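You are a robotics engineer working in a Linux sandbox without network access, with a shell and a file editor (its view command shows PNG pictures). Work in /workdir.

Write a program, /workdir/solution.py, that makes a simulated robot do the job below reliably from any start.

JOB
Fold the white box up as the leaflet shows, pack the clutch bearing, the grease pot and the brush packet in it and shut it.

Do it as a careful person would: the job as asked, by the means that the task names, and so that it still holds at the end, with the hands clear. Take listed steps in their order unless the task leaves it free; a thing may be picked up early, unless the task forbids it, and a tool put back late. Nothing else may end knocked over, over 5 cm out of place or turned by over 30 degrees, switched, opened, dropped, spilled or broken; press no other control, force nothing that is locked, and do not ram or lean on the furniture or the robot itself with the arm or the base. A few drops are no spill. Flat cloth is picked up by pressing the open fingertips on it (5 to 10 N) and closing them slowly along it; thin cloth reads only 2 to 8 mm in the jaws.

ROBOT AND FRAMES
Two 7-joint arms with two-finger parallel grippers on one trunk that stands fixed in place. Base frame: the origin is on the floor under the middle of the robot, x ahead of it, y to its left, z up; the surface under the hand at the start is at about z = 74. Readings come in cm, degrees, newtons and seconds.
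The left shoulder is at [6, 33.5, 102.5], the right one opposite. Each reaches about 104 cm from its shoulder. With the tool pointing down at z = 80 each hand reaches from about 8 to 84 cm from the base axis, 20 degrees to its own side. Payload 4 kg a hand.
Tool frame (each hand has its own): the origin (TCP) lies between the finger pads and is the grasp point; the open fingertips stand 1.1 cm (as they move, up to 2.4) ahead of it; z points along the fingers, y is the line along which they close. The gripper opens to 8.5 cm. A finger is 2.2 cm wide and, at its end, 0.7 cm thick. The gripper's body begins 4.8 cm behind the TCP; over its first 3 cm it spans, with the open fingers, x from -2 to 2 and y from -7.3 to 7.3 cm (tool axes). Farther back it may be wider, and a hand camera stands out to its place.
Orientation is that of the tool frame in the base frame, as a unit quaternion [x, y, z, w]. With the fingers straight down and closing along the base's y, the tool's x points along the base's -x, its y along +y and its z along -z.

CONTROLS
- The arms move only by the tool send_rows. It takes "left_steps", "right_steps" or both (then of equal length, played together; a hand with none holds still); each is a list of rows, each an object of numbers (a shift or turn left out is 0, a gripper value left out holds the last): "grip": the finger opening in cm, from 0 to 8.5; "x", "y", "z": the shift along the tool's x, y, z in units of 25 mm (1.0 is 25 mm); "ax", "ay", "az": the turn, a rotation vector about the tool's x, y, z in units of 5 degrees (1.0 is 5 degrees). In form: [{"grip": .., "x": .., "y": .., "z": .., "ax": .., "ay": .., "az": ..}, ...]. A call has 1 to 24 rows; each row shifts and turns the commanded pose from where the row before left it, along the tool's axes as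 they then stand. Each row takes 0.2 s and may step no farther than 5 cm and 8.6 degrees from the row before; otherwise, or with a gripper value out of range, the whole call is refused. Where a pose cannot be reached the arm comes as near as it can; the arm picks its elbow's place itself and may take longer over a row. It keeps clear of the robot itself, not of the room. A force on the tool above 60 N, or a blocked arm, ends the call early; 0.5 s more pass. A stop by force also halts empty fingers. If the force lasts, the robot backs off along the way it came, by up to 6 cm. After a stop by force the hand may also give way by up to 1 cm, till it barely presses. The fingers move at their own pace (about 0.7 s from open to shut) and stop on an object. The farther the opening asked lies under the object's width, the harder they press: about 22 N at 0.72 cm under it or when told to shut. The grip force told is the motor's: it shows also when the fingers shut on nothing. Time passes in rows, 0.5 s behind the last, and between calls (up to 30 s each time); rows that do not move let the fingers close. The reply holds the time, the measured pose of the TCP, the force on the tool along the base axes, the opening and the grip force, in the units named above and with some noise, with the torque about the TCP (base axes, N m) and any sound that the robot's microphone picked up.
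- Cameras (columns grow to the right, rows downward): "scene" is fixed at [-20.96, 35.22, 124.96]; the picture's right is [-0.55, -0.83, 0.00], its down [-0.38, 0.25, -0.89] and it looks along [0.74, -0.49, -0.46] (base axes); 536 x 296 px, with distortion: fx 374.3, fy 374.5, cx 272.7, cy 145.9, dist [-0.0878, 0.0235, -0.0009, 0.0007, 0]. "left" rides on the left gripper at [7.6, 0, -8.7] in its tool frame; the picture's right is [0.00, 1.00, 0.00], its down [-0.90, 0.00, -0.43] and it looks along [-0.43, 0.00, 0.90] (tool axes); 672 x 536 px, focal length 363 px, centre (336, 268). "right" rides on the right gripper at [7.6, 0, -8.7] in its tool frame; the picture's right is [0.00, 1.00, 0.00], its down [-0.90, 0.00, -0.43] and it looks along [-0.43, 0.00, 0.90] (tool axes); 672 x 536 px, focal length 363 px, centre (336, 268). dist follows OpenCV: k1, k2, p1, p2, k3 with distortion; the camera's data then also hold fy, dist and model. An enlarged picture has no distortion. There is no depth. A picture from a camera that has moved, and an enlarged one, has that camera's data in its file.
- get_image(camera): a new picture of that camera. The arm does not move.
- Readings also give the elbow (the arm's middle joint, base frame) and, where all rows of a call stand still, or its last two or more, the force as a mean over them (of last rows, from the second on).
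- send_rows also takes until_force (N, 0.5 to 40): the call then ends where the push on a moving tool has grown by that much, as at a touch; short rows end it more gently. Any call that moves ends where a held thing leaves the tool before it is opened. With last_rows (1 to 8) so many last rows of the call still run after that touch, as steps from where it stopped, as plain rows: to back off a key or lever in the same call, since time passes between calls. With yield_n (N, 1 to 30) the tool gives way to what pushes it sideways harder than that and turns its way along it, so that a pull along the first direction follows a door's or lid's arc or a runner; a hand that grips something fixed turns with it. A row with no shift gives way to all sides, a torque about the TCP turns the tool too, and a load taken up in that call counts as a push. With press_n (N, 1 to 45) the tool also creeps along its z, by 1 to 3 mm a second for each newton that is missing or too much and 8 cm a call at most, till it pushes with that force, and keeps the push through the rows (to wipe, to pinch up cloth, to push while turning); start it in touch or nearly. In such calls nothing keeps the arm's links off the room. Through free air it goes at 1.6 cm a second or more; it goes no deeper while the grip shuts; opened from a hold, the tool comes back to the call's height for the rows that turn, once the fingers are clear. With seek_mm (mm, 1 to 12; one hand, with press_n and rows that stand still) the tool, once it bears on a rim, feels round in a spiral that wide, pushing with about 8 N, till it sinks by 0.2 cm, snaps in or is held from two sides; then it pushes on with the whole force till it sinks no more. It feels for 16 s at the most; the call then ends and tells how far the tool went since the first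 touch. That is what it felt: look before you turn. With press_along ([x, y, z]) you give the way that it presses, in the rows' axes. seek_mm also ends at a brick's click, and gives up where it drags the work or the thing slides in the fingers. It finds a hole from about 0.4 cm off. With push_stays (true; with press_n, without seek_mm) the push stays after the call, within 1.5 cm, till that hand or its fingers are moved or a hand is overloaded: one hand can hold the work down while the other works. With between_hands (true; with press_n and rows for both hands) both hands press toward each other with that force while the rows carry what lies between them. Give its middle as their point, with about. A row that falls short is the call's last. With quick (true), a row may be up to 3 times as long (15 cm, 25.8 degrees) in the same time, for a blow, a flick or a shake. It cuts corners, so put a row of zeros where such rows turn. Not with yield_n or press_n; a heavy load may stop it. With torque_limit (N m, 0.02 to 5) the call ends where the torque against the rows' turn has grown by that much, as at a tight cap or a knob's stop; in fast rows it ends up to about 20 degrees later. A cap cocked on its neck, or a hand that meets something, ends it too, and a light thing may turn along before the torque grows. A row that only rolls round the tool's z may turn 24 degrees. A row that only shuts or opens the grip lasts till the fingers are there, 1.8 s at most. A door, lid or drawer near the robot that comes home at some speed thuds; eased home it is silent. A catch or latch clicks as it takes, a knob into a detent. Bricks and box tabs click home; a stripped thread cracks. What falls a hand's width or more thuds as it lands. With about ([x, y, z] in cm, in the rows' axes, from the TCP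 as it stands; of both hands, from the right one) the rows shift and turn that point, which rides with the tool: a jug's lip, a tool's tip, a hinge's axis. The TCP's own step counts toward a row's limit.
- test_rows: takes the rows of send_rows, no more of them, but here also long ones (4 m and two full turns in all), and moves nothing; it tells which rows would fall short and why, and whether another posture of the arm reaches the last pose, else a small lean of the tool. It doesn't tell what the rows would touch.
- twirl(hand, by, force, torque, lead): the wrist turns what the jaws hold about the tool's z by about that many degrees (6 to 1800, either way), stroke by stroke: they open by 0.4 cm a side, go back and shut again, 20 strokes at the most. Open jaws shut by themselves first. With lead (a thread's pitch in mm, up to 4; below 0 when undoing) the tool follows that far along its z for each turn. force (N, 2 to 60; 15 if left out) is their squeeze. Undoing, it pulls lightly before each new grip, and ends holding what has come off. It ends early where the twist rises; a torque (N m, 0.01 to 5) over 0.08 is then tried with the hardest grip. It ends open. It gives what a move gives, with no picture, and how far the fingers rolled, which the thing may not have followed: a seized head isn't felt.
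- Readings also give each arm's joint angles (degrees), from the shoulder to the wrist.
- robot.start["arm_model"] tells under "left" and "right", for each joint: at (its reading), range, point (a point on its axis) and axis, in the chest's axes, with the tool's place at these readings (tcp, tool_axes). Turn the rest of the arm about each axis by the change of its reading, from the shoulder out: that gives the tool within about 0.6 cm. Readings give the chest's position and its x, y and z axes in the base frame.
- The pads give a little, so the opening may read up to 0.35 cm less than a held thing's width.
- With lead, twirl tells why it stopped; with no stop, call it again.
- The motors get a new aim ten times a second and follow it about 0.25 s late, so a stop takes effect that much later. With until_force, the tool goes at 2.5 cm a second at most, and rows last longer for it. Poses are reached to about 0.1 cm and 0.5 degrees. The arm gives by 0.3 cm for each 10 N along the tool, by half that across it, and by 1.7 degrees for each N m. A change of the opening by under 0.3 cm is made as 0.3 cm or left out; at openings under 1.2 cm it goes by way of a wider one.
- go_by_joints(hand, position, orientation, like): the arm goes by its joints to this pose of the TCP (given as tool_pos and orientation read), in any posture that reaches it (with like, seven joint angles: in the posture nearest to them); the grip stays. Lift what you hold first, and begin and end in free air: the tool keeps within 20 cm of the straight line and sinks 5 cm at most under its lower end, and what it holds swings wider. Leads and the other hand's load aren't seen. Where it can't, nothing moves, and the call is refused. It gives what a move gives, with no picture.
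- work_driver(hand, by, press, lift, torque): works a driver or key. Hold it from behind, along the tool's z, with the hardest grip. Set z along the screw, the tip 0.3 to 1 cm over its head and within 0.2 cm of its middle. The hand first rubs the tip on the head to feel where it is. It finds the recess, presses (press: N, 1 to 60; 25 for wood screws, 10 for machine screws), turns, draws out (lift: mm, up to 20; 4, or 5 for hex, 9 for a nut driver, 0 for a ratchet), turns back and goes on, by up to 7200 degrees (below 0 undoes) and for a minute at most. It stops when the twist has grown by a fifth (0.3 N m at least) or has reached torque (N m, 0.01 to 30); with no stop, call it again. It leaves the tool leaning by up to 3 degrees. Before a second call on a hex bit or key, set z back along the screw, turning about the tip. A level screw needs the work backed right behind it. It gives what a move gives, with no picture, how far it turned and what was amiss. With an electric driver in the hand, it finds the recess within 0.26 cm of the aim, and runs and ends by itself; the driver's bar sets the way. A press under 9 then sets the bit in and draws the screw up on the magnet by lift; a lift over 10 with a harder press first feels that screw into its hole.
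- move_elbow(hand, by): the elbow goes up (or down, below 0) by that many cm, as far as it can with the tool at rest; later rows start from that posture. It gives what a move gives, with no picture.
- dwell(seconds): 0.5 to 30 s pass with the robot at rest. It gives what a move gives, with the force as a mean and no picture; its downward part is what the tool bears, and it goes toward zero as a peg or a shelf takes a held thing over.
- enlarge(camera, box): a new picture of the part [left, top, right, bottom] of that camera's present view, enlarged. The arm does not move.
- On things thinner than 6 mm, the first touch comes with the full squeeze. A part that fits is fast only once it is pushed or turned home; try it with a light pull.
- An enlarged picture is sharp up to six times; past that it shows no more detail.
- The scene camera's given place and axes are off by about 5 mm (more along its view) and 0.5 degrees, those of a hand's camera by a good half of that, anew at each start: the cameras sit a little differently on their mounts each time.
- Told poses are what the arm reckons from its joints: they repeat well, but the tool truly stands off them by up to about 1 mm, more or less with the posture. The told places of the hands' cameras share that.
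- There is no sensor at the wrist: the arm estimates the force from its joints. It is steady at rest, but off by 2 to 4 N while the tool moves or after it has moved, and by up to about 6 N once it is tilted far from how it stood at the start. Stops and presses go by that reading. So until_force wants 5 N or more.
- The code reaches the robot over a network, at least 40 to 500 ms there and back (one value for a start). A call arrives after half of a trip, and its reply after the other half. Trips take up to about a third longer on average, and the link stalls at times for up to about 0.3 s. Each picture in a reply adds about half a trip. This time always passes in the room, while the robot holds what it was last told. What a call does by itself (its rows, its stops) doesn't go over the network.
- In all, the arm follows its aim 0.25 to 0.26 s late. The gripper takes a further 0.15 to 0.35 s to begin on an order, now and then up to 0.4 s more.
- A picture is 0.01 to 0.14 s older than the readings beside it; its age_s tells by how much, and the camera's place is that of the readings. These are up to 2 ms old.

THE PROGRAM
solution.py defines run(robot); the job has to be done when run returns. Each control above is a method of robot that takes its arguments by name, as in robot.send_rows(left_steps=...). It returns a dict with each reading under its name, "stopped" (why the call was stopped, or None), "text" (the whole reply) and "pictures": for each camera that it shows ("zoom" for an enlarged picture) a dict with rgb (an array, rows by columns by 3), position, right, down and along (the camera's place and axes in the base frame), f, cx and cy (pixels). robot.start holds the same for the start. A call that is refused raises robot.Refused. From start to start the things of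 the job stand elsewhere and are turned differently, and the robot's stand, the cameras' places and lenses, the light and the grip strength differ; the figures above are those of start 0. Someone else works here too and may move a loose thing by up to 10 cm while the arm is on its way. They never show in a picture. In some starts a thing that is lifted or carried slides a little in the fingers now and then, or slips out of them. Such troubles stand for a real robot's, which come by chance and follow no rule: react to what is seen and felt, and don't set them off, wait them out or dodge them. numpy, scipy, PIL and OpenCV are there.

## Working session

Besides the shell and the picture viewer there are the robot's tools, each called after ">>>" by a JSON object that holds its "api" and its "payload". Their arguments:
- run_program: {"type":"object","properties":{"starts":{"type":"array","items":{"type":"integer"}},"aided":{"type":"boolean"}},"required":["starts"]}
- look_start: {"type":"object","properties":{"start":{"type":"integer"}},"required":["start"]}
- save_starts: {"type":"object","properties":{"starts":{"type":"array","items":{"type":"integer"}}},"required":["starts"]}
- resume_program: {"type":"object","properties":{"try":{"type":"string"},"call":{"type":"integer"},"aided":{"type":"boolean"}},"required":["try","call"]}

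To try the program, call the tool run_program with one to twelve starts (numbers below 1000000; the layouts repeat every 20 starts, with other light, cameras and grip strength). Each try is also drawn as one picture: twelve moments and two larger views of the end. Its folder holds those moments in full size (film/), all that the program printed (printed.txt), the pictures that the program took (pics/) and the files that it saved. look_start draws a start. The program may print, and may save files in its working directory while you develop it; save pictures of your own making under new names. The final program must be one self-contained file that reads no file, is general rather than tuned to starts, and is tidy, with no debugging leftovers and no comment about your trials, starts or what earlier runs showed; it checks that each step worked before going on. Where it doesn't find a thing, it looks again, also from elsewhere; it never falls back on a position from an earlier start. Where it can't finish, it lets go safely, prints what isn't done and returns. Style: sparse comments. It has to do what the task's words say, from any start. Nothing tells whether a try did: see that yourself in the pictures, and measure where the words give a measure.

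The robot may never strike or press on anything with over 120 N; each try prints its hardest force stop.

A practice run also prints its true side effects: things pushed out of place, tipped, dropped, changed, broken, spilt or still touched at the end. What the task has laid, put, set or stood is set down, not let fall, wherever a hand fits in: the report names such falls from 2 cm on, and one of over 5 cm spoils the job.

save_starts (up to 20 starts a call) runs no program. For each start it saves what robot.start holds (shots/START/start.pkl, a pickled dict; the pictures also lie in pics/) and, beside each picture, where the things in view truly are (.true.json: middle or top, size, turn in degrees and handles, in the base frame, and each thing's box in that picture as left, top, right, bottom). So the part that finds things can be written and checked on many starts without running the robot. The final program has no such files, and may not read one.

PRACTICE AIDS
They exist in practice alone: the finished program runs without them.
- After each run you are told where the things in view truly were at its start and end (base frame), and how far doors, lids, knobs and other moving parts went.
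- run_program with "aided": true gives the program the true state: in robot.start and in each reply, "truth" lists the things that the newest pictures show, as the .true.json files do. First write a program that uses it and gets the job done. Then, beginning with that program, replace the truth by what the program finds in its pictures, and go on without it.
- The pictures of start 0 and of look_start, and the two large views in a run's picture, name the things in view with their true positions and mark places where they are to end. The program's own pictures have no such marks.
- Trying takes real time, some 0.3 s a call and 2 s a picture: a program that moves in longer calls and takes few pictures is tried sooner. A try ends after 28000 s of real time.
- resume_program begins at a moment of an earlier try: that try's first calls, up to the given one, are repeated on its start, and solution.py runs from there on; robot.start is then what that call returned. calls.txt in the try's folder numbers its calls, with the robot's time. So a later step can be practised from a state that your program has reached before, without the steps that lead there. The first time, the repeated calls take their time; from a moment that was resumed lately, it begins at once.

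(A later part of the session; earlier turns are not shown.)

```bash
cd /workdir; cat dev/e2.py dev/e4.py dev/e5.py; cat dev/lib.py dev/sheet.py dev/log.sh dev/t1.py
```

```text
def drag(a, h, to, yaw):
    R, grip = tool(90), A([-7.83, 0, 1.6])
    a.go(h, *a.swing(h, grip + [0, 0, 7], 90, 3), (grip, R, 2))
    a.go(h, (grip, R, 2, .6), loaded=True); say(a, 'grip %.2f' % a.last[h + '_finger_gap'], h, 'FW')
    a.o, a.B = A([*to, 74.]), rot(Z, yaw)
    a.go(h, (grip, R, 1.5), loaded=True)
    a.go(h, (grip, R, 1.5, 3), loaded=True)
    a.go(h, (grip + 7 * Z, R, 3)); say(a, 'dragged', h, 'FW')

def pack(a, T):
    h = 'left'
    for name, w, to in (('clutch bearing', 5.2, (3.2, 0)), ('grease pot', 4, (-2, 3.6)), ('brush packet', 3.4, (-2.2, -3.1))):
        t = T[name]
        p = a.B.T @ (A(t['centre']) - a.o) * [1, 1, 0]
        az = -90 if name != 'brush packet' else (t['yaw'] + 180) % 180 - 180 * (t['yaw'] % 180 > 90)
        if name == 'clutch bearing' or name == 'grease pot': az = 0
        R = tool(az)
        a.go(h, *a.swing(h, p + 8 * Z, az, w + 2), (p + .3 * Z, R, 2))
        a.go(h, (p + .3 * Z, R, 2, w - .7), loaded=True); say(a, 'grip %.2f' % a.last[h + '_finger_gap'], h, 'FW')
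        R2 = tool(-90)
        to = A([*to, 0])
        a.go(h, (p + 5.1 * Z, R, 2), (to + 5.1 * Z, R2, 3), (to + .55 * Z, R2, 1.2), loaded=True); say(a, 'down', h, 'FW')
        a.go(h, (to + .55 * Z, R2, 1, w + 1), loaded=True)
        a.go(h, (to + 8 * Z, R2, 3)); say(a, 'packed', h)

def wings(a):
    hold(a, 'left', (20, 2.5), tool(0, 15, Y))
    fold_up(a, 'right', (20, -7.2), -Y, 3.45, 0, 105, only='RLW lid BW', seconds=2)
    a.free('left', 3 * Z)
    a.go('left', ([20, 3.5, 9], tool(0, 15, Y)), ([20, 14, 9], tool()))
    hold(a, 'right', (20, -2.), tool(0, 12, -Y)); boxtruth(a)
    fold_up(a, 'left', (20, 7.2), Y, 3.45, 0, 105, only='LLW lid BW', seconds=2)
    a.free('right', 3 * Z)
    a.go('right', ([20, -3, 9], tool(0, 12, -Y)), ([14, -2, 9], tool(-45, 20, -X - Y)))
    a.go('left', *a.swing('left', [33, 3, 9], -90))
    hold(a, 'right', (17, 0), tool(-45, 20, -X - Y)); boxtruth(a)
    fold_up(a, 'left', (27.6, 0), X, 3.52, -90, 169, lean=8, only='LF lid BW', seconds=5)
    a.free('right', 3 * Z)
    a.go('right', ([14, -2, 10], tool(-45, 20, -X - Y)), ([5, -18, 14], tool()))
    a.go('left', *a.swing('left', [12, 22, 14], 0))
    say(a, 'end')

def straddle(s, lid, r, roll, gap=3.5, w=4.6, wall=90):
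    e = lambda deg: A([cs(deg)[0], 0, cs(deg)[1]])
    n = e(wall + lid - 90)
    R = rot(Y, min(20, 180 - wall - lid)) @ tool(0, roll, s * Y)
    on = A([END_U, s * w, CARD / 2]) + 4.2 * e(wall) + r * e(wall + lid) + n * (CARD / 2 + 1.1 * abs(R[:, 0] @ n))
    return on - s * R[:, 1] * gap / 2, R, 1.5, gap

def shut(a):
    only = 'BW lid LLW RLW LF FW LS RS'
    h, R = 'left', tool(0, 12, X)
    foot, grip = A([END_U, 0, CARD / 2]), A([18.5, 7.2, 1.0])
    a.go(h, *a.swing(h, [14, 9, 10], 0, 4.5))
    R2, g2 = tool(-90, 10, -Y), A([-7.83, -4, 2.2])
    a.go('right', *a.swing('right', [-8, -8, 12], -90, 2.6), (g2 - 5 * R2[:, 2], R2, 4, 2.6), (g2, R2, 2))
    a.go('right', (g2, R2, 2, .3), loaded=True); say(a, 'hold', 'right', only)
    a.go(h, (grip + Y - 5 * R[:, 2], R), (grip + Y, R, 2), (grip, R, .5))
    a.go(h, (grip, R, 2, 0), loaded=True); say(a, 'grip %.2f' % a.last['left_finger_gap'], h, only)
    arc = lambda d0, d1, n: [(foot + rot(-Y, k) @ (grip - foot), rot(-Y, k) @ R, 1.5) for k in np.linspace(d0, d1, n)[1:]]
    a.go(h, *arc(0, 80, 12), loaded=True); say(a, 'lift', 'both', only)
    a.wait(3)
    back = arc(80, 42, 6)
    a.go(h, *back, loaded=True); say(a, 'back', 'both', only)
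    a.go(h, (*back[-1], 5), loaded=True); say(a, 'open', h, only)
    p, R, _ = back[-1]
    a.go(h, (p - 5 * R[:, 2], R, 2), ([16, 16, 16], tool(), 4, 0)); say(a, 'rel', h, only)
    R = tool(0)
    end = lambda d: (foot + 19.45 * A([cs(d)[0], 0, cs(d)[1]]) + 1.3 * X + 4.2 * Y + 2 * R[:, 2], R, 2)
    p = end(22)[0]
    a.go(h, (p + [1.5, 11, 6], R), (p + [1.5, 0, 0], R)); say(a, 'behind', h, only)
    a.go(h, *[end(d) for d in range(22, 79, 8)], *[lid_pose(90, lid, 12.3, R, 4.2) for lid in (0, 10, 20, 32)], loaded=True); say(a, 'up', 'both', only)
    a.go(h, straddle(1, 32, 12, 0), loaded=True); say(a, 'strad', 'both', only)
    a.go('right', (g2, R2, 2, 2.6), loaded=True)
    a.go('right', (g2 - 3 * R2[:, 2], R2, 2), ([-11, -16, 6], tool(-90), 4, 2.6)); say(a, 'rel', 'both', only)
    p, R, *_ = straddle(-1, 32, 12, 10)
    a.go('right', *a.swing('right', [0, -20, 14], 0, 3.5), (p + [2, -10, 3], R), (p + [1, 0, 1], R)); say(a, 'near', 'both', only)
    for lid, roll in ((34, 15), (38, 30), (42, 44), (50, 44), (58, 44), (64, 44), (68, 44), (72, 10)):
        a.move({HAND_AT[s]: [straddle(s, lid, 12, roll)] for s in (1, -1)}, loaded=True); say(a, 'down', 'both', only)
        if lid in (42, 64): snap(a, at=(0, 0, 6), r=18)
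    p, R, *_ = straddle(-1, 72, 12, 10)
    a.go('right', (p + 3 * Z, R), (p + [0, -14, 6], tool(), 4, 0))
    for lid in (76, 80, 84, 88, 90, 91):
        a.go(h, straddle(1, lid, 12, 0), loaded=True); say(a, 'down', h, only)
    a.wait(10)
    a.go(h, ([-4, 6, 6], tool(), .3)); say(a, 'rel', 'both', only)
    a.go(h, ([-2, 12, 20], tool(), 2))
    for _ in range(3):
        a.wait(10); say(a, 'rel', '', only)
    snap(a, at=(0, 0, 4), r=16)

def run(robot):
    a = Arms(robot); a.o = A([33.4, 2.8, 74]); a.B = rot(Z, -1.8); a.gap = dict(left=0, right=0)
    a.sc = __import__('pickle').load(open('/workdir/shots/14/start.pkl', 'rb'))['pictures']['scene']
    T = {t['name']: t for t in __import__('json').load(open('/workdir/shots/14/pics/000_scene.true.json'))['things']}
    wings(a); boxtruth(a)
    drag(a, 'right', (38, 0), 0)
    a.go('right', ([-8, -14, 12], tool(90), 4, 0))
    pack(a, T)
    shut(a)
def lid_frame(lid, r, wall=90):
    e = lambda deg: A([cs(deg)[0], 0, cs(deg)[1]])
    n = e(wall + lid - 90)
    return A([END_U, 0, CARD / 2]) + 4.2 * e(wall) + r * e(wall + lid) + n * CARD / 2, n

def straddle(lid, out, depth, r=11, inner=2.3):
    p, n = lid_frame(lid, r)
    gap = float(np.hypot(out - inner, depth))
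    R = rot(Y, min(45, 90 - lid)) @ tool(0, np.degrees(np.arctan2(depth, out - inner)), Y)
    return p + inner * Y + n * 1.1 * abs(R[:, 0] @ n) - R[:, 1] * gap / 2, R, 1, gap

def guide(lid, out, r=10.5):
    p, n = lid_frame(lid, r)
    return p - n * 4.0 - (out + 1.1) * Y, rot(Y, min(40, 90 - lid)) @ tool(-90, 12, -Y), 1, 0

def run(robot):
    a = Arms(robot); a.o = A([38, 0, 74]); a.B = rot(Z, 0); a.gap = dict(left=0, right=.3)
    a.sc = __import__('pickle').load(open('/workdir/shots/14/start.pkl', 'rb'))['pictures']['scene']
    only = 'BW lid LLW RLW LF LS RS LBE RBE'
    R2, g2 = tool(-90, 10, -Y), A([-7.83, -4, 2.2])
    h = 'left'
    a.go(h, lid_pose(90, 32, 11, tool(0, 30, X), 2.3), loaded=True); say(a, 'lean', 'both', only)
    a.go(h, *[straddle(32, *w) for w in ((3.3, 0), (4.8, 0), (6.3, 0), (7.8, 0), (9.3, .2), (10.3, 1.2), (10.2, 2.4), (9.8, 3.3))], loaded=True); say(a, 'strad', 'both', only)
    a.go('right', (g2, R2, 2, 2.6), loaded=True)
    a.go('right', (g2 - 3 * R2[:, 2], R2, 2), ([-11, -16, 6], tool(-90), 4, 2.6)); say(a, 'rel', 'both', only)
    p, R, *_ = guide(32, 10.5)
    a.go('right', (p - 3 * Y, R, 4, 0), (p, R)); say(a, 'near', 'both', only)
    for lid, out, depth, side in ((36, 9.8, 3.3, 10), (36, 9.0, 3.55, 9.3), (36, 8.3, 3.75, 8.6), (36, 7.5, 3.85, 7.7), (36, 6.5, 3.85, 6.7), (42, 6.5, 3.85, 6.7), (47, 6.5, 3.85, 6.7), (52, 6.5, 3.85, 6.7), (58, 6.5, 3.85, 6.7), (63, 6.5, 3.85, 6.7), (63, 8.3, 3.6, 9)):
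        a.move({h: [straddle(lid, out, depth)], 'right': [guide(lid, side)]}, loaded=True); say(a, 'down', 'both', only)
        if abs(a.force(h)[2]) > 20: return
        if (lid, out) in ((63, 6.5),): snap(a, at=(0, 0, 6), r=18)
    p, R, *_ = guide(64, 12)
    a.go('right', (p, R), (p + [0, -10, 8], tool(-90), 4, 0))
    a.go(h, straddle(64, 8.3, 1.5), straddle(66, 7.5, 0), straddle(68, 5, 0), loaded=True); say(a, 'unroll', h, only)
    for lid in (72, 76, 80, 84, 88, 90, 91):
        a.go(h, straddle(lid, 5, 0), loaded=True); say(a, 'down', h, only)
    a.wait(10)
    a.go(h, ([-3, 3.6, 6], tool(), .3)); say(a, 'rel', 'both', only)
    a.go(h, ([-2, 12, 20], tool(), 2))
    for _ in range(3):
        a.wait(10); say(a, 'rel', '', only)
    snap(a, at=(0, 0, 4), r=16)
import sys,json,glob,time,pickle
sys.path.insert(0,'/workdir/dev')
from vis import load
from PIL import Image, ImageDraw
exec(open('/workdir/src/10_motion.py').read()+open('/workdir/src/20_vision.py').read())
np.set_printoptions(precision=2, suppress=True, linewidth=200)
def overlay(v,rgb,state,span=4):
    im=np.ascontiguousarray(rgb.copy())
    for _,room in v.faces(state).values(): cv2.polylines(im,[np.round(v.pixels(room).clip(-3000,3000)*8).astype(np.int32)],True,(0,160,255),1,cv2.LINE_AA,3)
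    for name,flat,px,n,_ in v.edges(state,span):
        for p in px: cv2.circle(im,tuple(np.round(p).astype(int)),1,(255,0,0),-1)
    return im
def classes(v):
    im=np.zeros(v.card.shape+(3,),np.uint8); im[v.seen]=(90,0,90); im[v.wood]=(120,80,30); im[v.card]=255
    for k,c in zip(ITEMS,((255,0,0),(255,255,0),(0,0,255))): im[v.colours[k]]=c
    return im
def sheet(ims,cols,w=448,path='/workdir/tmp/a.png'):
    h=int(w*536/672); W=Image.new('RGB',(w*cols,h*((len(ims)+cols-1)//cols)))
    for i,im in enumerate(ims): W.paste(Image.fromarray(im).resize((w,h),Image.LANCZOS),(w*(i%cols),h*(i//cols)))
    W.save(path)
import sys,glob
from PIL import Image, ImageDraw
run=sorted(glob.glob('/workdir/runs/%s*'%sys.argv[1]))[-1] if sys.argv[1]!='last' else sorted(glob.glob('/workdir/runs/*'),key=lambda p:int(p.split('/')[-1].split('_')[0]))[-1]
pat=sys.argv[2] if len(sys.argv)>2 else 'zoom'
fs=[f for f in sorted(glob.glob(run+'/pics/*.png')) if any(p in f.split('/')[-1] for p in pat.split(',')) and not f.split('/')[-1].startswith('000')]
if len(sys.argv)>3: fs=eval('fs['+sys.argv[3]+']') if ':' in sys.argv[3] else [fs[int(i)] for i in sys.argv[3].split(',')]
n=len(fs); cols=int(sys.argv[4]) if len(sys.argv)>4 else (2 if n<=4 else 3 if n<=9 else 4)
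w=min(672,1400//cols); ims=[]
for f in fs:
    im=Image.open(f).convert('RGB')
    if 'left' in f or 'right' in f: im=im.rotate(180)
    im=im.resize((w,int(im.height*w/im.width)),Image.LANCZOS); ImageDraw.Draw(im).text((3,3),f.split('/')[-1],fill=(255,0,0)); ims.append(im)
rows=[ims[i:i+cols] for i in range(0,n,cols)]
H=sum(max(i.height for i in r) for r in rows)
W=Image.new('RGB',(w*cols,H)); y=0
for r in rows:
    for k,im in enumerate(r): W.paste(im,(k*w,y))
    y+=max(i.height for i in r)
W.save('/workdir/tmp/a.png'); print(run,n,W.size)
#!/bin/bash
d=$(ls -d /workdir/runs/* | sort -t/ -k4 -n | tail -1)
cat $d/log.txt 2>/dev/null || cat $(find $d -name log.txt)
from lib import *
ims=[]
for i in range(20):
    st=pickle.load(open(f'/workdir/shots/{i}/start.pkl','rb')); T={}
    for f in glob.glob(f'/workdir/shots/{i}/pics/*.true.json'):
        for t in json.load(open(f))['things']: T[t['name']]=t
    t0=time.time()
    V=[View(st['pictures'][h],np.zeros(6)) for h in ('right','left')]
    s=search(V,dict(x=45,y=-10,yaw=0),28,44); s2,sh=fit(V,s)
    b=T['white box']; tr=A([*b['centre'][:2],b['yaw']+90]); g=lambda s:A([s['x'],s['y'],s['yaw']])-tr
    out=[]
    for n in ITEMS:
        r=find_item(V[1],n,(45,15),35)
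        out.append('none' if r is None else '%s'%(r[0]-T[n]['centre'][:2])+(' %.0f'%((r[1]-T[n]['yaw']+90)%180-90) if 'pack' in n else '') if n in T else 'extra')
    print(i,g(s),g(s2),'%.2f'%sh,out,'%.1fs'%(time.time()-t0))
    if i in (1,6,13,18): ims+=[classes(V[0]),classes(V[1]),overlay(V[0],st['pictures']['right']['rgb'],s2)]
sheet(ims,3)
```

View /workdir/start0/pics/000_scene.png

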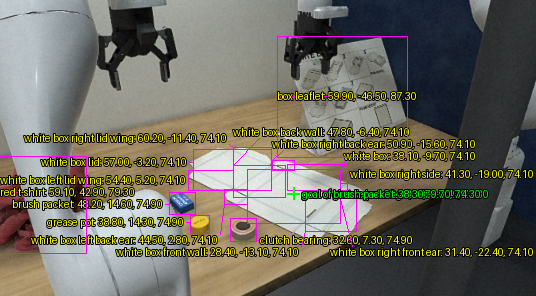

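```bash
cd /workdir; cat tmp/lay.py; python3 tmp/lay.py | head -60; cat runs/025_start14/log.txt | head -80; ls runs/035_start14 runs/035_start14/pics | head -30
```

```text
import json,glob,numpy as np,pickle,sys,cv2
sys.path.insert(0,'dev'); from vis import *
tiles=[]
for s in range(20):
    T={}
    for f in glob.glob('shots/%d/pics/*.true.json'%s):
        for t in json.load(open(f))['things']: T[t['name']]=t
    b=T['white box']; o=np.array(b['centre'][:2])
    r='%2d box %5.1f %5.1f az%4.0f'%(s,*o,b['yaw']+90)
    if 'box leaflet' in T:
        l=T['box leaflet']; a=np.radians(l['yaw']); ex=np.array([np.cos(a),np.sin(a)]); ey=np.array([-np.sin(a),np.cos(a)])
        c=np.array(l['centre'][:2])-o-ex*21-ey*9.65
        r+=' leaf corner %5.1f %5.1f yaw %4.0f'%(*c,l['yaw']+90)
    else: r+=' '*33
    for n in ('clutch bearing','grease pot','brush packet','red t-shirt'):
        r+=' |%5.1f %5.1f'%tuple(np.array(T[n]['centre'][:2])-o) if n in T else ' |           '
    print(r)
    if s in (0,2,5,9,11,14,17,19):
        c=load('shots/%d/pics/000_scene.png'%s); im=rect(c,o,90,(-62,62),(-42,34),2.8,74.0)[::-1,::-1][::-1].copy()
        cv2.putText(im,str(s),(3,14),0,.5,(255,255,0)); tiles.append(im)
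Image.fromarray(np.vstack([np.hstack(tiles[i:i+4]) for i in (0,4)])).save('tmp/a.png')
 0 box  38.1  -9.7 az  19 leaf corner  10.7 -16.5 yaw    4 | -5.5  17.0 |  0.7  24.0 | 10.1  24.3 | 21.0  52.6
 1 box  43.5 -15.5 az   4 leaf corner  17.2 -14.6 yaw   -1 | -5.9  20.3 |  2.7  23.0 | 12.3  18.7 | 20.6  53.4
 2 box  50.9   1.6 az -13                                  | -8.8  22.1 |  0.2  18.3 | 11.0  17.9 | 18.2  51.3
 3 box  39.9 -20.8 az  12                                  | -7.3  25.3 |  3.5  22.9 | 10.7  22.2 | 19.2  53.7
 4 box  43.9 -13.9 az  -3 leaf corner  12.9 -18.4 yaw    1 | -5.7  21.1 |  1.6  20.5 |  9.6  23.7 | 20.2  51.9
 5 box  50.3  -0.1 az  21                                  | -7.8  24.5 |  1.9  21.7 | 11.8  23.0 |           
 6 box  47.5 -25.3 az   7 leaf corner  10.5 -12.0 yaw    2 | -9.6  24.9 | -0.2  23.2 |  8.6  27.7 |           
 7 box  47.4  -0.3 az  -1                                  | -8.6  20.8 | -1.1  20.0 |  7.4  25.2 |           
 8 box  42.1 -10.0 az  31                                  | -8.8  21.1 | -0.8  24.5 |  6.1  23.5 | 17.0  52.9
 9 box  44.1 -13.1 az -12                                  | -6.5  22.3 |  1.6  15.6 | 10.3  15.6 | 20.0  51.0
10 box  36.8 -16.1 az  25 leaf corner  13.3 -14.2 yaw   -3 | -3.2  24.8 |  3.8  22.1 | 10.5  23.9 | 22.3  54.0
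11 box  41.9 -14.4 az   3 leaf corner   7.9 -13.7 yaw   11 | -9.9  21.5 | -0.9  25.3 |  8.5  22.0 |           
12 box  50.3  -3.6 az -18                                  | -7.4  18.9 |  0.5  19.5 |  7.7  16.3 |           
13 box  37.2 -10.8 az  -5                                  | -3.2  24.0 |  7.2  18.8 | 15.2  25.8 | 21.9  53.7
14 box  46.1   0.1 az  -2                                  | -8.0  23.6 |  0.4  22.2 | 11.0  21.7 | 18.0  52.8
15 box  40.6 -13.5 az  19                                  | -2.5  22.8 |  5.0  19.5 | 12.2  20.9 |           
16 box  37.0 -25.9 az  12 leaf corner  13.7 -11.4 yaw   -1 | -4.2  27.5 |  3.6  28.6 | 12.7  28.3 |           
17 box  41.7  -8.6 az   6                                  |            | -1.0  16.1 |  6.9  19.9 | 17.4  51.5
18 box  40.5  -6.1 az  -9                                  | -6.9  22.3 |  0.3  21.0 |  9.5  22.7 | 18.6  54.0
19 box  46.3 -14.6 az  14                                  | -7.6  21.6 |  0.4  17.2 |  7.4  20.3 | 17.8  52.6
218 seat R[-7.7 -0.0 4.6] F[-1 -0 4] FW=89 IW=98 WT=81 box[0. 0.]-92 heard: click, click
219 seat R[-7.7 -0.0 4.6] F[-1 -3 8] FW=89 IW=98 WT=81 box[0. 0.]-92
220 seat R[-7.7 -0.0 4.6] F[-1 -3 12] FW=90 IW=98 WT=81 box[0. 0.]-92
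220 seat R[-7.6 -0.0 4.5] F[-2 -3 15] FW=91 IW=97 WT=82 box[0. 0.]-92
221 seat R[-7.8 0.0 7.0] F[-2 -1 -1] FW=89 IW=97 WT=82 box[0. 0.]-92
229 grip R[-7.8 -0.0 1.6] F[-0 -1 -2] FW=90 IW=98 LBE=80 LFE=90 LS=89 RBE=82 RS=89 WT=83 box[-0.   0.4]-92
[33.4  2.8 74. ]
   z0 0.02 in [ 20.06 -10.91   0.05] [ -0.71 -14.03   3.1 ]
252 arc L[19.9 2.6 0.2] F[-9 6 42] R[20.0 -8.8 3.0] F[-0 -1 -0] RLW=3 box[0. 0.]-92
254 rel R[20.0 -11.8 0.6] F[-0 -1 -1] RLW=3 box[0. 0.]-92
257 over R[19.9 -5.0 1.1] F[-1 -2 0] RLW=3 box[0. 0.]-92
259 rel R[20.0 -10.6 8.0] F[1 -2 -1] RLW=3 box[0. 0.]-92
   z0 -0.02 in [19.99 11.   -0.01] [-1.85 14.37  3.7 ]
277 arc L[20.0 8.7 2.9] F[0 2 -0] R[20.0 -2.3 0.3] F[-9 -7 41] LLW=6 box[0. 0.]-91
279 rel L[20.0 11.9 0.6] F[1 2 -2] LLW=6 box[0. 0.]-91
282 over L[20.0 5.0 1.2] F[2 1 0] LLW=6 box[0. 0.]-91
286 rel L[20.1 10.7 7.8] F[2 1 -2] LLW=6 box[0. 0.]-91
   z0 -0.04 in [31.47 -0.02  0.42] [16.79 -2.42  0.  ]
305 arc L[29.2 -0.0 3.0] F[0 1 -1] R[17.1 0.4 0.3] F[-10 -7 42] LF=21 box[0. 0.]-92
307 rel L[32.4 0.0 0.3] F[0 1 -0] LF=21 box[0. 0.]-92
310 over L[25.1 0.0 1.7] F[-7 4 6] LF=152 box[0. 0.]-92
313 rel L[31.2 0.1 8.1] F[-1 1 0] LF=61 box[0.1 0. ]-92
317 end  FW=89 IW=96 LBE=80 LLW=6 LF=61 RBE=82 RLW=3 RS=89 WT=82 box[-0.1 -0.2]-92
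runs/035_start14:
calls.txt
film
film.png
log.txt
pics
printed.txt
solution.py

runs/035_start14/pics:
251_zoom.json
251_zoom.png
270_zoom.json
270_zoom.png
```

```bash
cd /workdir; for r in 017 022 023 024; do echo == $r; cat runs/${r}_start14/log.txt | cut -c1-170 | tail -42; done
```

```text
== 017
10 hold L[2.6 0.5 0.3] F[-5 4 33]  box[ 0.  -0.1]-92
   z0 0.03 in [ -2.51 -12.18   0.05] [ -0.   -20.01   6.1 ]
19 arc L[2.7 0.7 0.2] F[-4 7 35] R[-2.5 -10.2 3.5] F[-1 -9 5] RS=56 box[0.2 0.2]-92
22 rel R[-2.5 -13.0 0.6] F[-1 -2 0] RS=25 box[0.2 0.2]-92
24 over R[-2.5 -5.7 2.4] F[-0 -7 0] RS=126 box[0.4 0.6]-94
47 rel R[-2.5 -11.2 3.0] F[0 -1 -0] RS=75 box[0.4 0.5]-94
56 hold R[2.7 -0.5 0.3] F[-6 -5 34] RS=75 box[0.1 0.5]-94
   z0 -0.01 in [-2.63 12.47 -0.01] [-1.68 22.35  6.3 ]
66 arc L[-2.7 10.1 3.7] F[-3 10 8] R[2.9 -0.8 0.3] F[-3 -10 36] LS=62 RS=75 box[0.3 0. ]-92
68 rel L[-2.5 13.0 0.7] F[1 2 -0] LS=28 RS=75 box[0.3 0. ]-92
71 over L[-2.5 5.8 2.4] F[1 5 -0] LS=133 RS=75 box[ 0.4 -0.2]-92
93 rel L[-2.5 11.2 3.0] F[2 0 -1] LS=80 RS=75 box[ 0.4 -0.1]-91
98 ear L[-5.8 5.1 2.5] F[1 0 0] LFE=147 LS=74 RS=75 box[ 0.4 -0.1]-91
102 rel L[-9.0 5.9 7.4] F[1 1 -1] LFE=81 LS=73 RS=75 box[0.4 0. ]-91
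108 ear L[5.9 5.1 2.5] F[1 -1 -1] LBE=148 LFE=81 LS=73 RS=75 box[0.4 0. ]-91
112 rel L[9.2 5.9 7.4] F[1 -0 -2] LBE=84 LFE=81 LS=73 RS=75 box[0.4 0. ]-91
123 hold L[1.0 0.9 0.3] F[-6 4 33] LBE=83 LFE=81 LS=73 RS=75 box[0.1 0. ]-91
127 ear R[5.7 -5.1 2.5] F[-1 -0 -1] LBE=83 LFE=81 LS=73 RBE=150 RS=71 box[0.1 0. ]-91
132 rel R[9.1 -5.9 7.5] F[-1 -1 0] LBE=83 LFE=81 LS=73 RBE=84 RS=70 box[0.1 0. ]-91
137 ear R[-5.8 -5.0 2.6] F[-0 -1 1] LBE=83 LFE=81 LS=73 RBE=84 RFE=142 RS=73 box[0.1 0. ]-91
141 rel R[-9.1 -5.9 7.6] F[-1 -2 -1] LBE=83 LFE=81 LS=73 RBE=84 RFE=78 RS=71 box[ 0.2 -0.1]-91
149 hold L[3.6 -0.0 0.7] F[-3 5 35] LBE=83 LFE=81 LS=73 RBE=84 RFE=78 RS=71 box[0.1 0.1]-91
   z0 0.02 in [-17.55  -0.03   0.03] [-2.21 -2.58  0.6 ]
162 arc L[3.7 -0.1 0.7] F[-3 4 34] R[-14.0 -0.0 6.4] F[-1 -0 0] LBE=83 LFE=81 LS=73 RBE=84 RFE=78 RS=71 box[0.1 0. ]-91
163 rel R[-17.1 -0.1 8.4] F[-0 -1 0] LBE=83 LFE=81 LS=73 RBE=84 RFE=78 RS=71 box[0.1 0. ]-91
== 022
68 rel L[-0.0 13.1 0.6] F[2 1 -1] LS=27 RS=78 box[0. 0.]-92
71 over L[0.0 5.5 2.2] F[-0 8 7] LBE=-7 LFE=-7 LS=139 RBE=-9 RFE=-9 RS=78 box[0. 0.]-92
92 over L[0.1 5.4 2.1] F[0 6 4] LBE=-19 LFE=-19 LS=142 RBE=-9 RFE=-9 RS=78 box[0.1 0. ]-92
95 rel L[0.1 11.7 8.0] F[0 1 -2] LBE=-8 LFE=-8 LS=75 RBE=-9 RFE=-9 RS=78 box[0.1 0. ]-92
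99 ear L[-5.8 4.7 2.2] F[0 1 0] LBE=-8 LFE=147 LS=80 RBE=-9 RFE=-9 RS=78 box[0. 0.]-92
103 rel L[-9.1 4.9 7.2] F[-0 0 -1] LBE=-8 LFE=82 LS=78 RBE=-9 RFE=-9 RS=78 box[0. 0.]-92
108 ear L[5.8 4.7 2.2] F[2 -1 -1] LBE=144 LFE=82 LS=81 RBE=-9 RFE=-9 RS=78 box[0. 0.]-92
112 rel L[9.1 4.9 7.2] F[-0 0 -1] LBE=80 LFE=82 LS=78 RBE=-9 RFE=-9 RS=78 box[0. 0.]-91
122 hold L[0.1 2.5 0.2] F[-6 5 40] LBE=80 LFE=82 LS=78 RBE=-9 RFE=-9 RS=78 box[-0.2 -0.1]-91
127 ear R[5.9 -4.7 2.2] F[-0 0 0] LBE=80 LFE=82 LS=78 RBE=144 RFE=-9 RS=78 box[0.1 0. ]-91
132 rel R[9.1 -4.9 7.2] F[-0 -0 0] LBE=80 LFE=82 LS=78 RBE=82 RFE=-9 RS=78 box[0.1 0. ]-91
137 ear R[-5.8 -4.7 2.1] F[-1 -1 1] LBE=80 LFE=82 LS=78 RBE=82 RFE=146 RS=81 box[0.1 0. ]-91
141 rel R[-9.0 -4.8 7.2] F[-1 -2 -1] LBE=80 LFE=82 LS=78 RBE=82 RFE=81 RS=79 box[0.1 0. ]-92
149 hold L[3.4 0.0 0.7] F[-5 5 38] LBE=80 LFE=82 LS=78 RBE=82 RFE=81 RS=79 box[-0.   0.1]-92
154 lift R[-18.3 -0.3 0.2] F[-13 0 4]  box[0. 0.]-92
156 lift R[-17.9 -0.4 2.2] F[-10 -1 1] FW=5 IW=8 WT=8 box[ 0.1 -0.1]-91
158 lift R[-17.5 -0.3 1.2] F[-10 -0 3] FW=3 IW=10 WT=10 box[ 0.2 -0.1]-91
159 lift R[-17.4 -0.2 1.2] F[-11 1 3] FW=4 IW=9 WT=10 box[ 0.2 -0.1]-91
160 lift R[-17.7 -0.1 1.3] F[-8 4 2] FW=5 IW=9 WT=9 box[ 0.2 -0.1]-91
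161 lift R[-17.5 -0.1 2.1] F[-7 4 2] FW=11 IW=9 WT=9 box[ 0.2 -0.1]-91
162 lift R[-16.9 -0.1 3.2] F[-8 3 2] FW=16 IW=11 WT=12 box[ 0.2 -0.1]-91
163 lift R[-15.4 -0.2 5.0] F[-5 2 2] FW=32 IW=11 WT=12 box[ 0.3 -0.1]-91
164 lift R[-13.6 -0.3 6.3] F[-4 1 1] FW=50 IW=9 WT=10 box[ 0.3 -0.1]-91
165 lift R[-11.4 -0.3 7.2] F[-3 3 1] FW=70 IW=6 WT=7 box[ 0.3 -0.1]-91
167 lift R[-9.2 -0.3 7.5] F[-3 1 2] FW=89 IW=5 WT=6 box[ 0.3 -0.1]-91
168 rel R[-19.5 -0.3 5.9] F[-0 -1 0] FW=42 LFE=82 LS=78 RFE=81 RS=79 box[ 0.3 -0.1]-91
174 up 3.60 R[-16.5 -0.1 3.3] F[-3 -0 1] FW=46 LFE=82 LS=78 RFE=81 RS=79 box[ 0.3 -0.1]-91
175 up 3.60 R[-15.2 -0.1 4.7] F[-1 -0 1] FW=56 LFE=82 LS=78 RFE=81 RS=79 box[ 0.3 -0.1]-91
176 up 3.60 R[-13.6 -0.1 5.9] F[-1 1 0] FW=68 IW=2 LFE=84 LS=78 RFE=84 RS=79 WT=3 box[ 0.3 -0.1]-91
178 up 3.55 R[-10.9 -0.1 6.7] F[-2 -0 1] FW=86 IW=3 LFE=89 LS=78 RFE=89 RS=79 WT=4 box[ 0.3 -0.1]-91
179 up 3.60 R[-9.2 -0.1 6.6] F[-2 0 1] FW=92 IW=8 LFE=102 LS=78 RFE=102 RS=79 WT=10 box[ 0.3 -0.1]-91
180 up 3.65 R[-8.0 -0.1 6.2] F[-3 -1 5] FW=94 IW=12 LFE=109 LS=78 RFE=111 RS=79 WT=22 box[ 0.3 -0.1]-91
181 up 3.67 R[-7.3 -0.0 5.5] F[-1 1 6] FW=94 IW=12 LFE=109 LS=78 RFE=111 RS=79 WT=41 box[ 0.3 -0.1]-91
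181 up 3.67 R[-6.9 -0.0 4.8] F[-1 -2 9] FW=94 IW=12 LFE=111 LS=79 RFE=111 RS=79 WT=57 box[ 0.3 -0.1]-91
182 up 3.73 R[-6.9 -0.0 4.6] F[-1 -2 13] FW=93 IW=13 LFE=112 LS=81 RFE=112 RS=81 WT=62 box[ 0.3 -0.1]-91
184 roll 3.15 3 R[-6.6 -0.0 4.0] F[1 -3 14] FW=92 IW=12 LFE=111 LS=89 RFE=111 RS=89 WT=82 box[ 0.3 -0.1]-91
185 roll 2.33 8 R[-6.8 -0.0 4.1] F[-7 -5 26] FW=92 IW=14 LFE=111 LS=91 RFE=111 RS=91 WT=84 box[ 0.3 -0.1]-91
186 roll 2.25 10 R[-6.8 -0.0 4.1] F[-9 -8 38] FW=92 IW=16 LFE=111 LS=92 RFE=111 RS=92 WT=85 box[ 0.3 -0.1]-91
188 roll 2.08 38 R[-6.8 -0.0 4.1] F[-8 -10 45] FW=92 IW=18 LFE=110 LS=92 RFE=110 RS=92 WT=84 box[ 0.3 -0.1]-91
189 roll 2.08 38 R[-6.8 0.0 4.0] F[-2 -12 49] FW=91 IW=23 LFE=109 LS=92 RFE=109 RS=92 WT=83 box[ 0.3 -0.1]-92
190 roll 2.08 37 R[-6.8 0.0 4.0] F[-2 -12 51] FW=91 IW=27 LFE=108 LS=92 RFE=108 RS=92 WT=81 box[ 0.3 -0.1]-92
192 rel R[-7.7 -0.2 9.0] F[1 -1 -0] FW=52 IW=11 LBE=80 LFE=83 LS=85 RBE=82 RFE=84 RS=86 WT=47 box[ 0.3 -0.1]-92
== 023
196 roll 4.40 4.47 0 R[-12.6 0.0 6.3] F[-2 1 0] FW=52 IW=11 LFE=83 LS=85 RFE=84 RS=86 WT=47 box[0. 0.]-92
198 roll 4.40 4.47 0 R[-10.8 -0.1 6.4] F[-1 0 0] FW=64 IW=11 LFE=85 LS=84 RFE=85 RS=85 WT=51 box[0. 0.]-92
199 roll 4.40 4.47 0 R[-9.0 0.0 5.8] F[-1 -1 2] FW=75 IW=13 LFE=87 LS=84 RFE=87 RS=84 WT=60 box[0. 0.]-92
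200 roll 4.40 4.47 0 R[-8.2 0.0 5.0] F[-1 -1 2] FW=80 IW=15 LFE=88 LS=84 RFE=88 RS=84 WT=69 box[0. 0.]-92
202 roll 4.40 4.47 1 R[-7.8 0.0 4.2] F[-0 -1 4] FW=83 IW=22 LFE=91 LS=85 RFE=89 RS=85 WT=74 box[0. 0.]-92
203 roll 4.40 4.53 2 R[-7.6 0.0 3.5] F[0 -2 5] FW=85 IW=24 LFE=90 LS=88 RFE=89 RS=88 WT=84 box[0. 0.]-92
204 roll 3.08 3.15 1 R[-7.0 0.0 3.0] F[-0 -0 3] FW=86 IW=24 LFE=89 LS=89 RFE=89 RS=89 WT=94 box[0. 0.]-92
206 roll 2.78 2.92 5 R[-7.0 0.1 2.7] F[1 -0 4] FW=88 IW=30 LFE=90 LS=90 RFE=90 RS=90 WT=98 box[0. 0.]-92
  ! stopped stopped in row 3 (right hand): the held thing left the tool; the commanded pose is now the measured one
208 roll 2.28 2.40 3 R[-7.2 0.1 2.2] F[0 1 2] FW=88 IW=47 LFE=90 LS=90 RFE=90 RS=90 WT=97 box[0. 0.]-92
209 roll 1.65 1.85 6 R[-7.4 0.1 2.1] F[-0 -0 8] FW=88 IW=61 LFE=90 LS=90 RFE=90 RS=90 WT=96 box[0. 0.]-92
210 roll 0.90 1.80 39 R[-7.5 0.1 2.1] F[1 -2 12] FW=88 IW=67 LFE=90 LS=90 RFE=90 RS=90 WT=92 box[0. 0.]-92
211 roll 0.50 1.75 39 R[-7.5 0.1 2.1] F[1 -2 12] FW=88 IW=68 LFE=90 LS=90 RFE=90 RS=90 WT=92 box[0. 0.]-92
214 rel R[-7.8 0.0 9.0] F[0 -1 0] FW=52 IW=35 LBE=80 LFE=83 LS=85 RBE=82 RFE=84 RS=86 WT=56 box[ 0.  -0.1]-92
== 024
197 roll 4.40 4.45 0 R[-10.6 0.0 6.6] F[-3 -0 0] FW=66 IW=11 LFE=86 LS=84 RS=85 WT=49 box[0. 0.]-92
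198 roll 4.40 4.47 0 R[-8.9 0.0 6.0] F[-3 0 0] FW=77 IW=12 LFE=87 LS=84 RS=84 WT=57 box[0. 0.]-92
199 roll 4.40 4.47 0 R[-8.0 0.0 5.1] F[-2 1 2] FW=82 IW=15 LFE=88 LS=84 RS=84 WT=67 box[0. 0.]-92
201 roll 4.40 4.47 1 R[-7.6 0.1 4.3] F[-2 1 2] FW=85 IW=21 LFE=91 LS=85 RS=85 WT=73 box[0. 0.]-92
202 roll 4.40 4.47 2 R[-7.4 0.1 3.6] F[-1 1 5] FW=87 IW=24 LFE=92 LS=87 RS=87 WT=80 box[0. 0.]-92
203 roll 3.31 3.33 1 R[-6.8 0.1 3.1] F[-1 0 4] FW=87 IW=24 LFE=90 LS=89 RS=89 WT=92 box[0. 0.]-92
205 roll 3.75 3.73 1 R[-6.5 0.1 2.4] F[-1 1 3] FW=90 IW=24 LFE=92 LS=90 RS=90 WT=97 box[0. 0.]-92
  ! stopped stopped in row 3 (right hand): the held thing left the tool; the commanded pose is now the measured one
207 roll 3.13 3.20 1 R[-6.7 0.0 1.8] F[-1 0 3] FW=88 IW=41 LFE=90 LS=90 RS=90 WT=97 box[0. 0.]-92
208 roll 2.48 2.35 4 R[-7.2 0.0 1.6] F[-3 -1 5] FW=89 IW=56 LFE=90 LS=90 RS=90 WT=97 box[0. 0.]-92
210 roll 1.70 2.00 15 R[-7.3 0.0 1.5] F[-1 -0 2] FW=88 IW=68 LFE=90 LS=89 RS=89 WT=92 box[ 0.  -0.1]-92
212 roll 0.90 1.48 21 R[-7.6 0.0 1.6] F[3 1 -1] FW=89 IW=94 LFE=90 LS=88 RS=88 WT=75 box[ 0.  -0.1]-92
213 roll 0.50 0.93 22 R[-7.8 -0.0 1.6] F[-2 0 1] FW=90 IW=107 LFE=90 LS=88 RS=88 WT=73 box[ 0.  -0.1]-92
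time: 212.8
left_tool_pos: [50.58, 0.8, 76.82]
left_orientation: [0.897, 0.358, -0.236, 0.109]
left_ft_force: [-1.1, 4.0, 41.6]
left_mean force: [-1.11, 4.0, 41.57]
left_still pressing with: 42
left_ft_torque: [-0.36, 0.36, 0.09]
left_finger_gap: 0.0
left_grasp_force: 28.9
left_joint angles: [14.8, 59.2, -11.6, 73.3, -20.4, 61.5, -53.3]
left_elbow: [40.99, 24.3, 124.1]
right_tool_pos: [38.47, 0.32, 77.97]
right_orientation: [0.717, 0.697, -0.001, 0.0]
right_ft_force: [-2.1, 0.4, 1.0]
right_mean force: [-1.55, 0.14, 0.82]
right_ft_torque: [0.13, -0.19, 0.09]
right_finger_gap: 0.93
right_grasp_force: 21.8
right_joint angles: [31.5, 43.9, -21.7, 101.1, 23.5, 39.7, 22.4]
right_elbow: [31.01, -18.42, 132.99]
right joints allow a turn about the tool's z of: [270.0, -190.0]
chest position: [-0.08, 0.01, 102.48]
chest axes: [[1.0, 0.0, 0.0008], [0.0, 1.0, -0.0001], [-0.0008, 0.0001, 1.0]]
216 rel R[-7.9 -0.0 9.0] F[1 -1 -0] FW=90 IW=102 LBE=80 LFE=90 LS=88 RBE=82 RS=88 WT=77 box[ 0.  -0.1]-92
```

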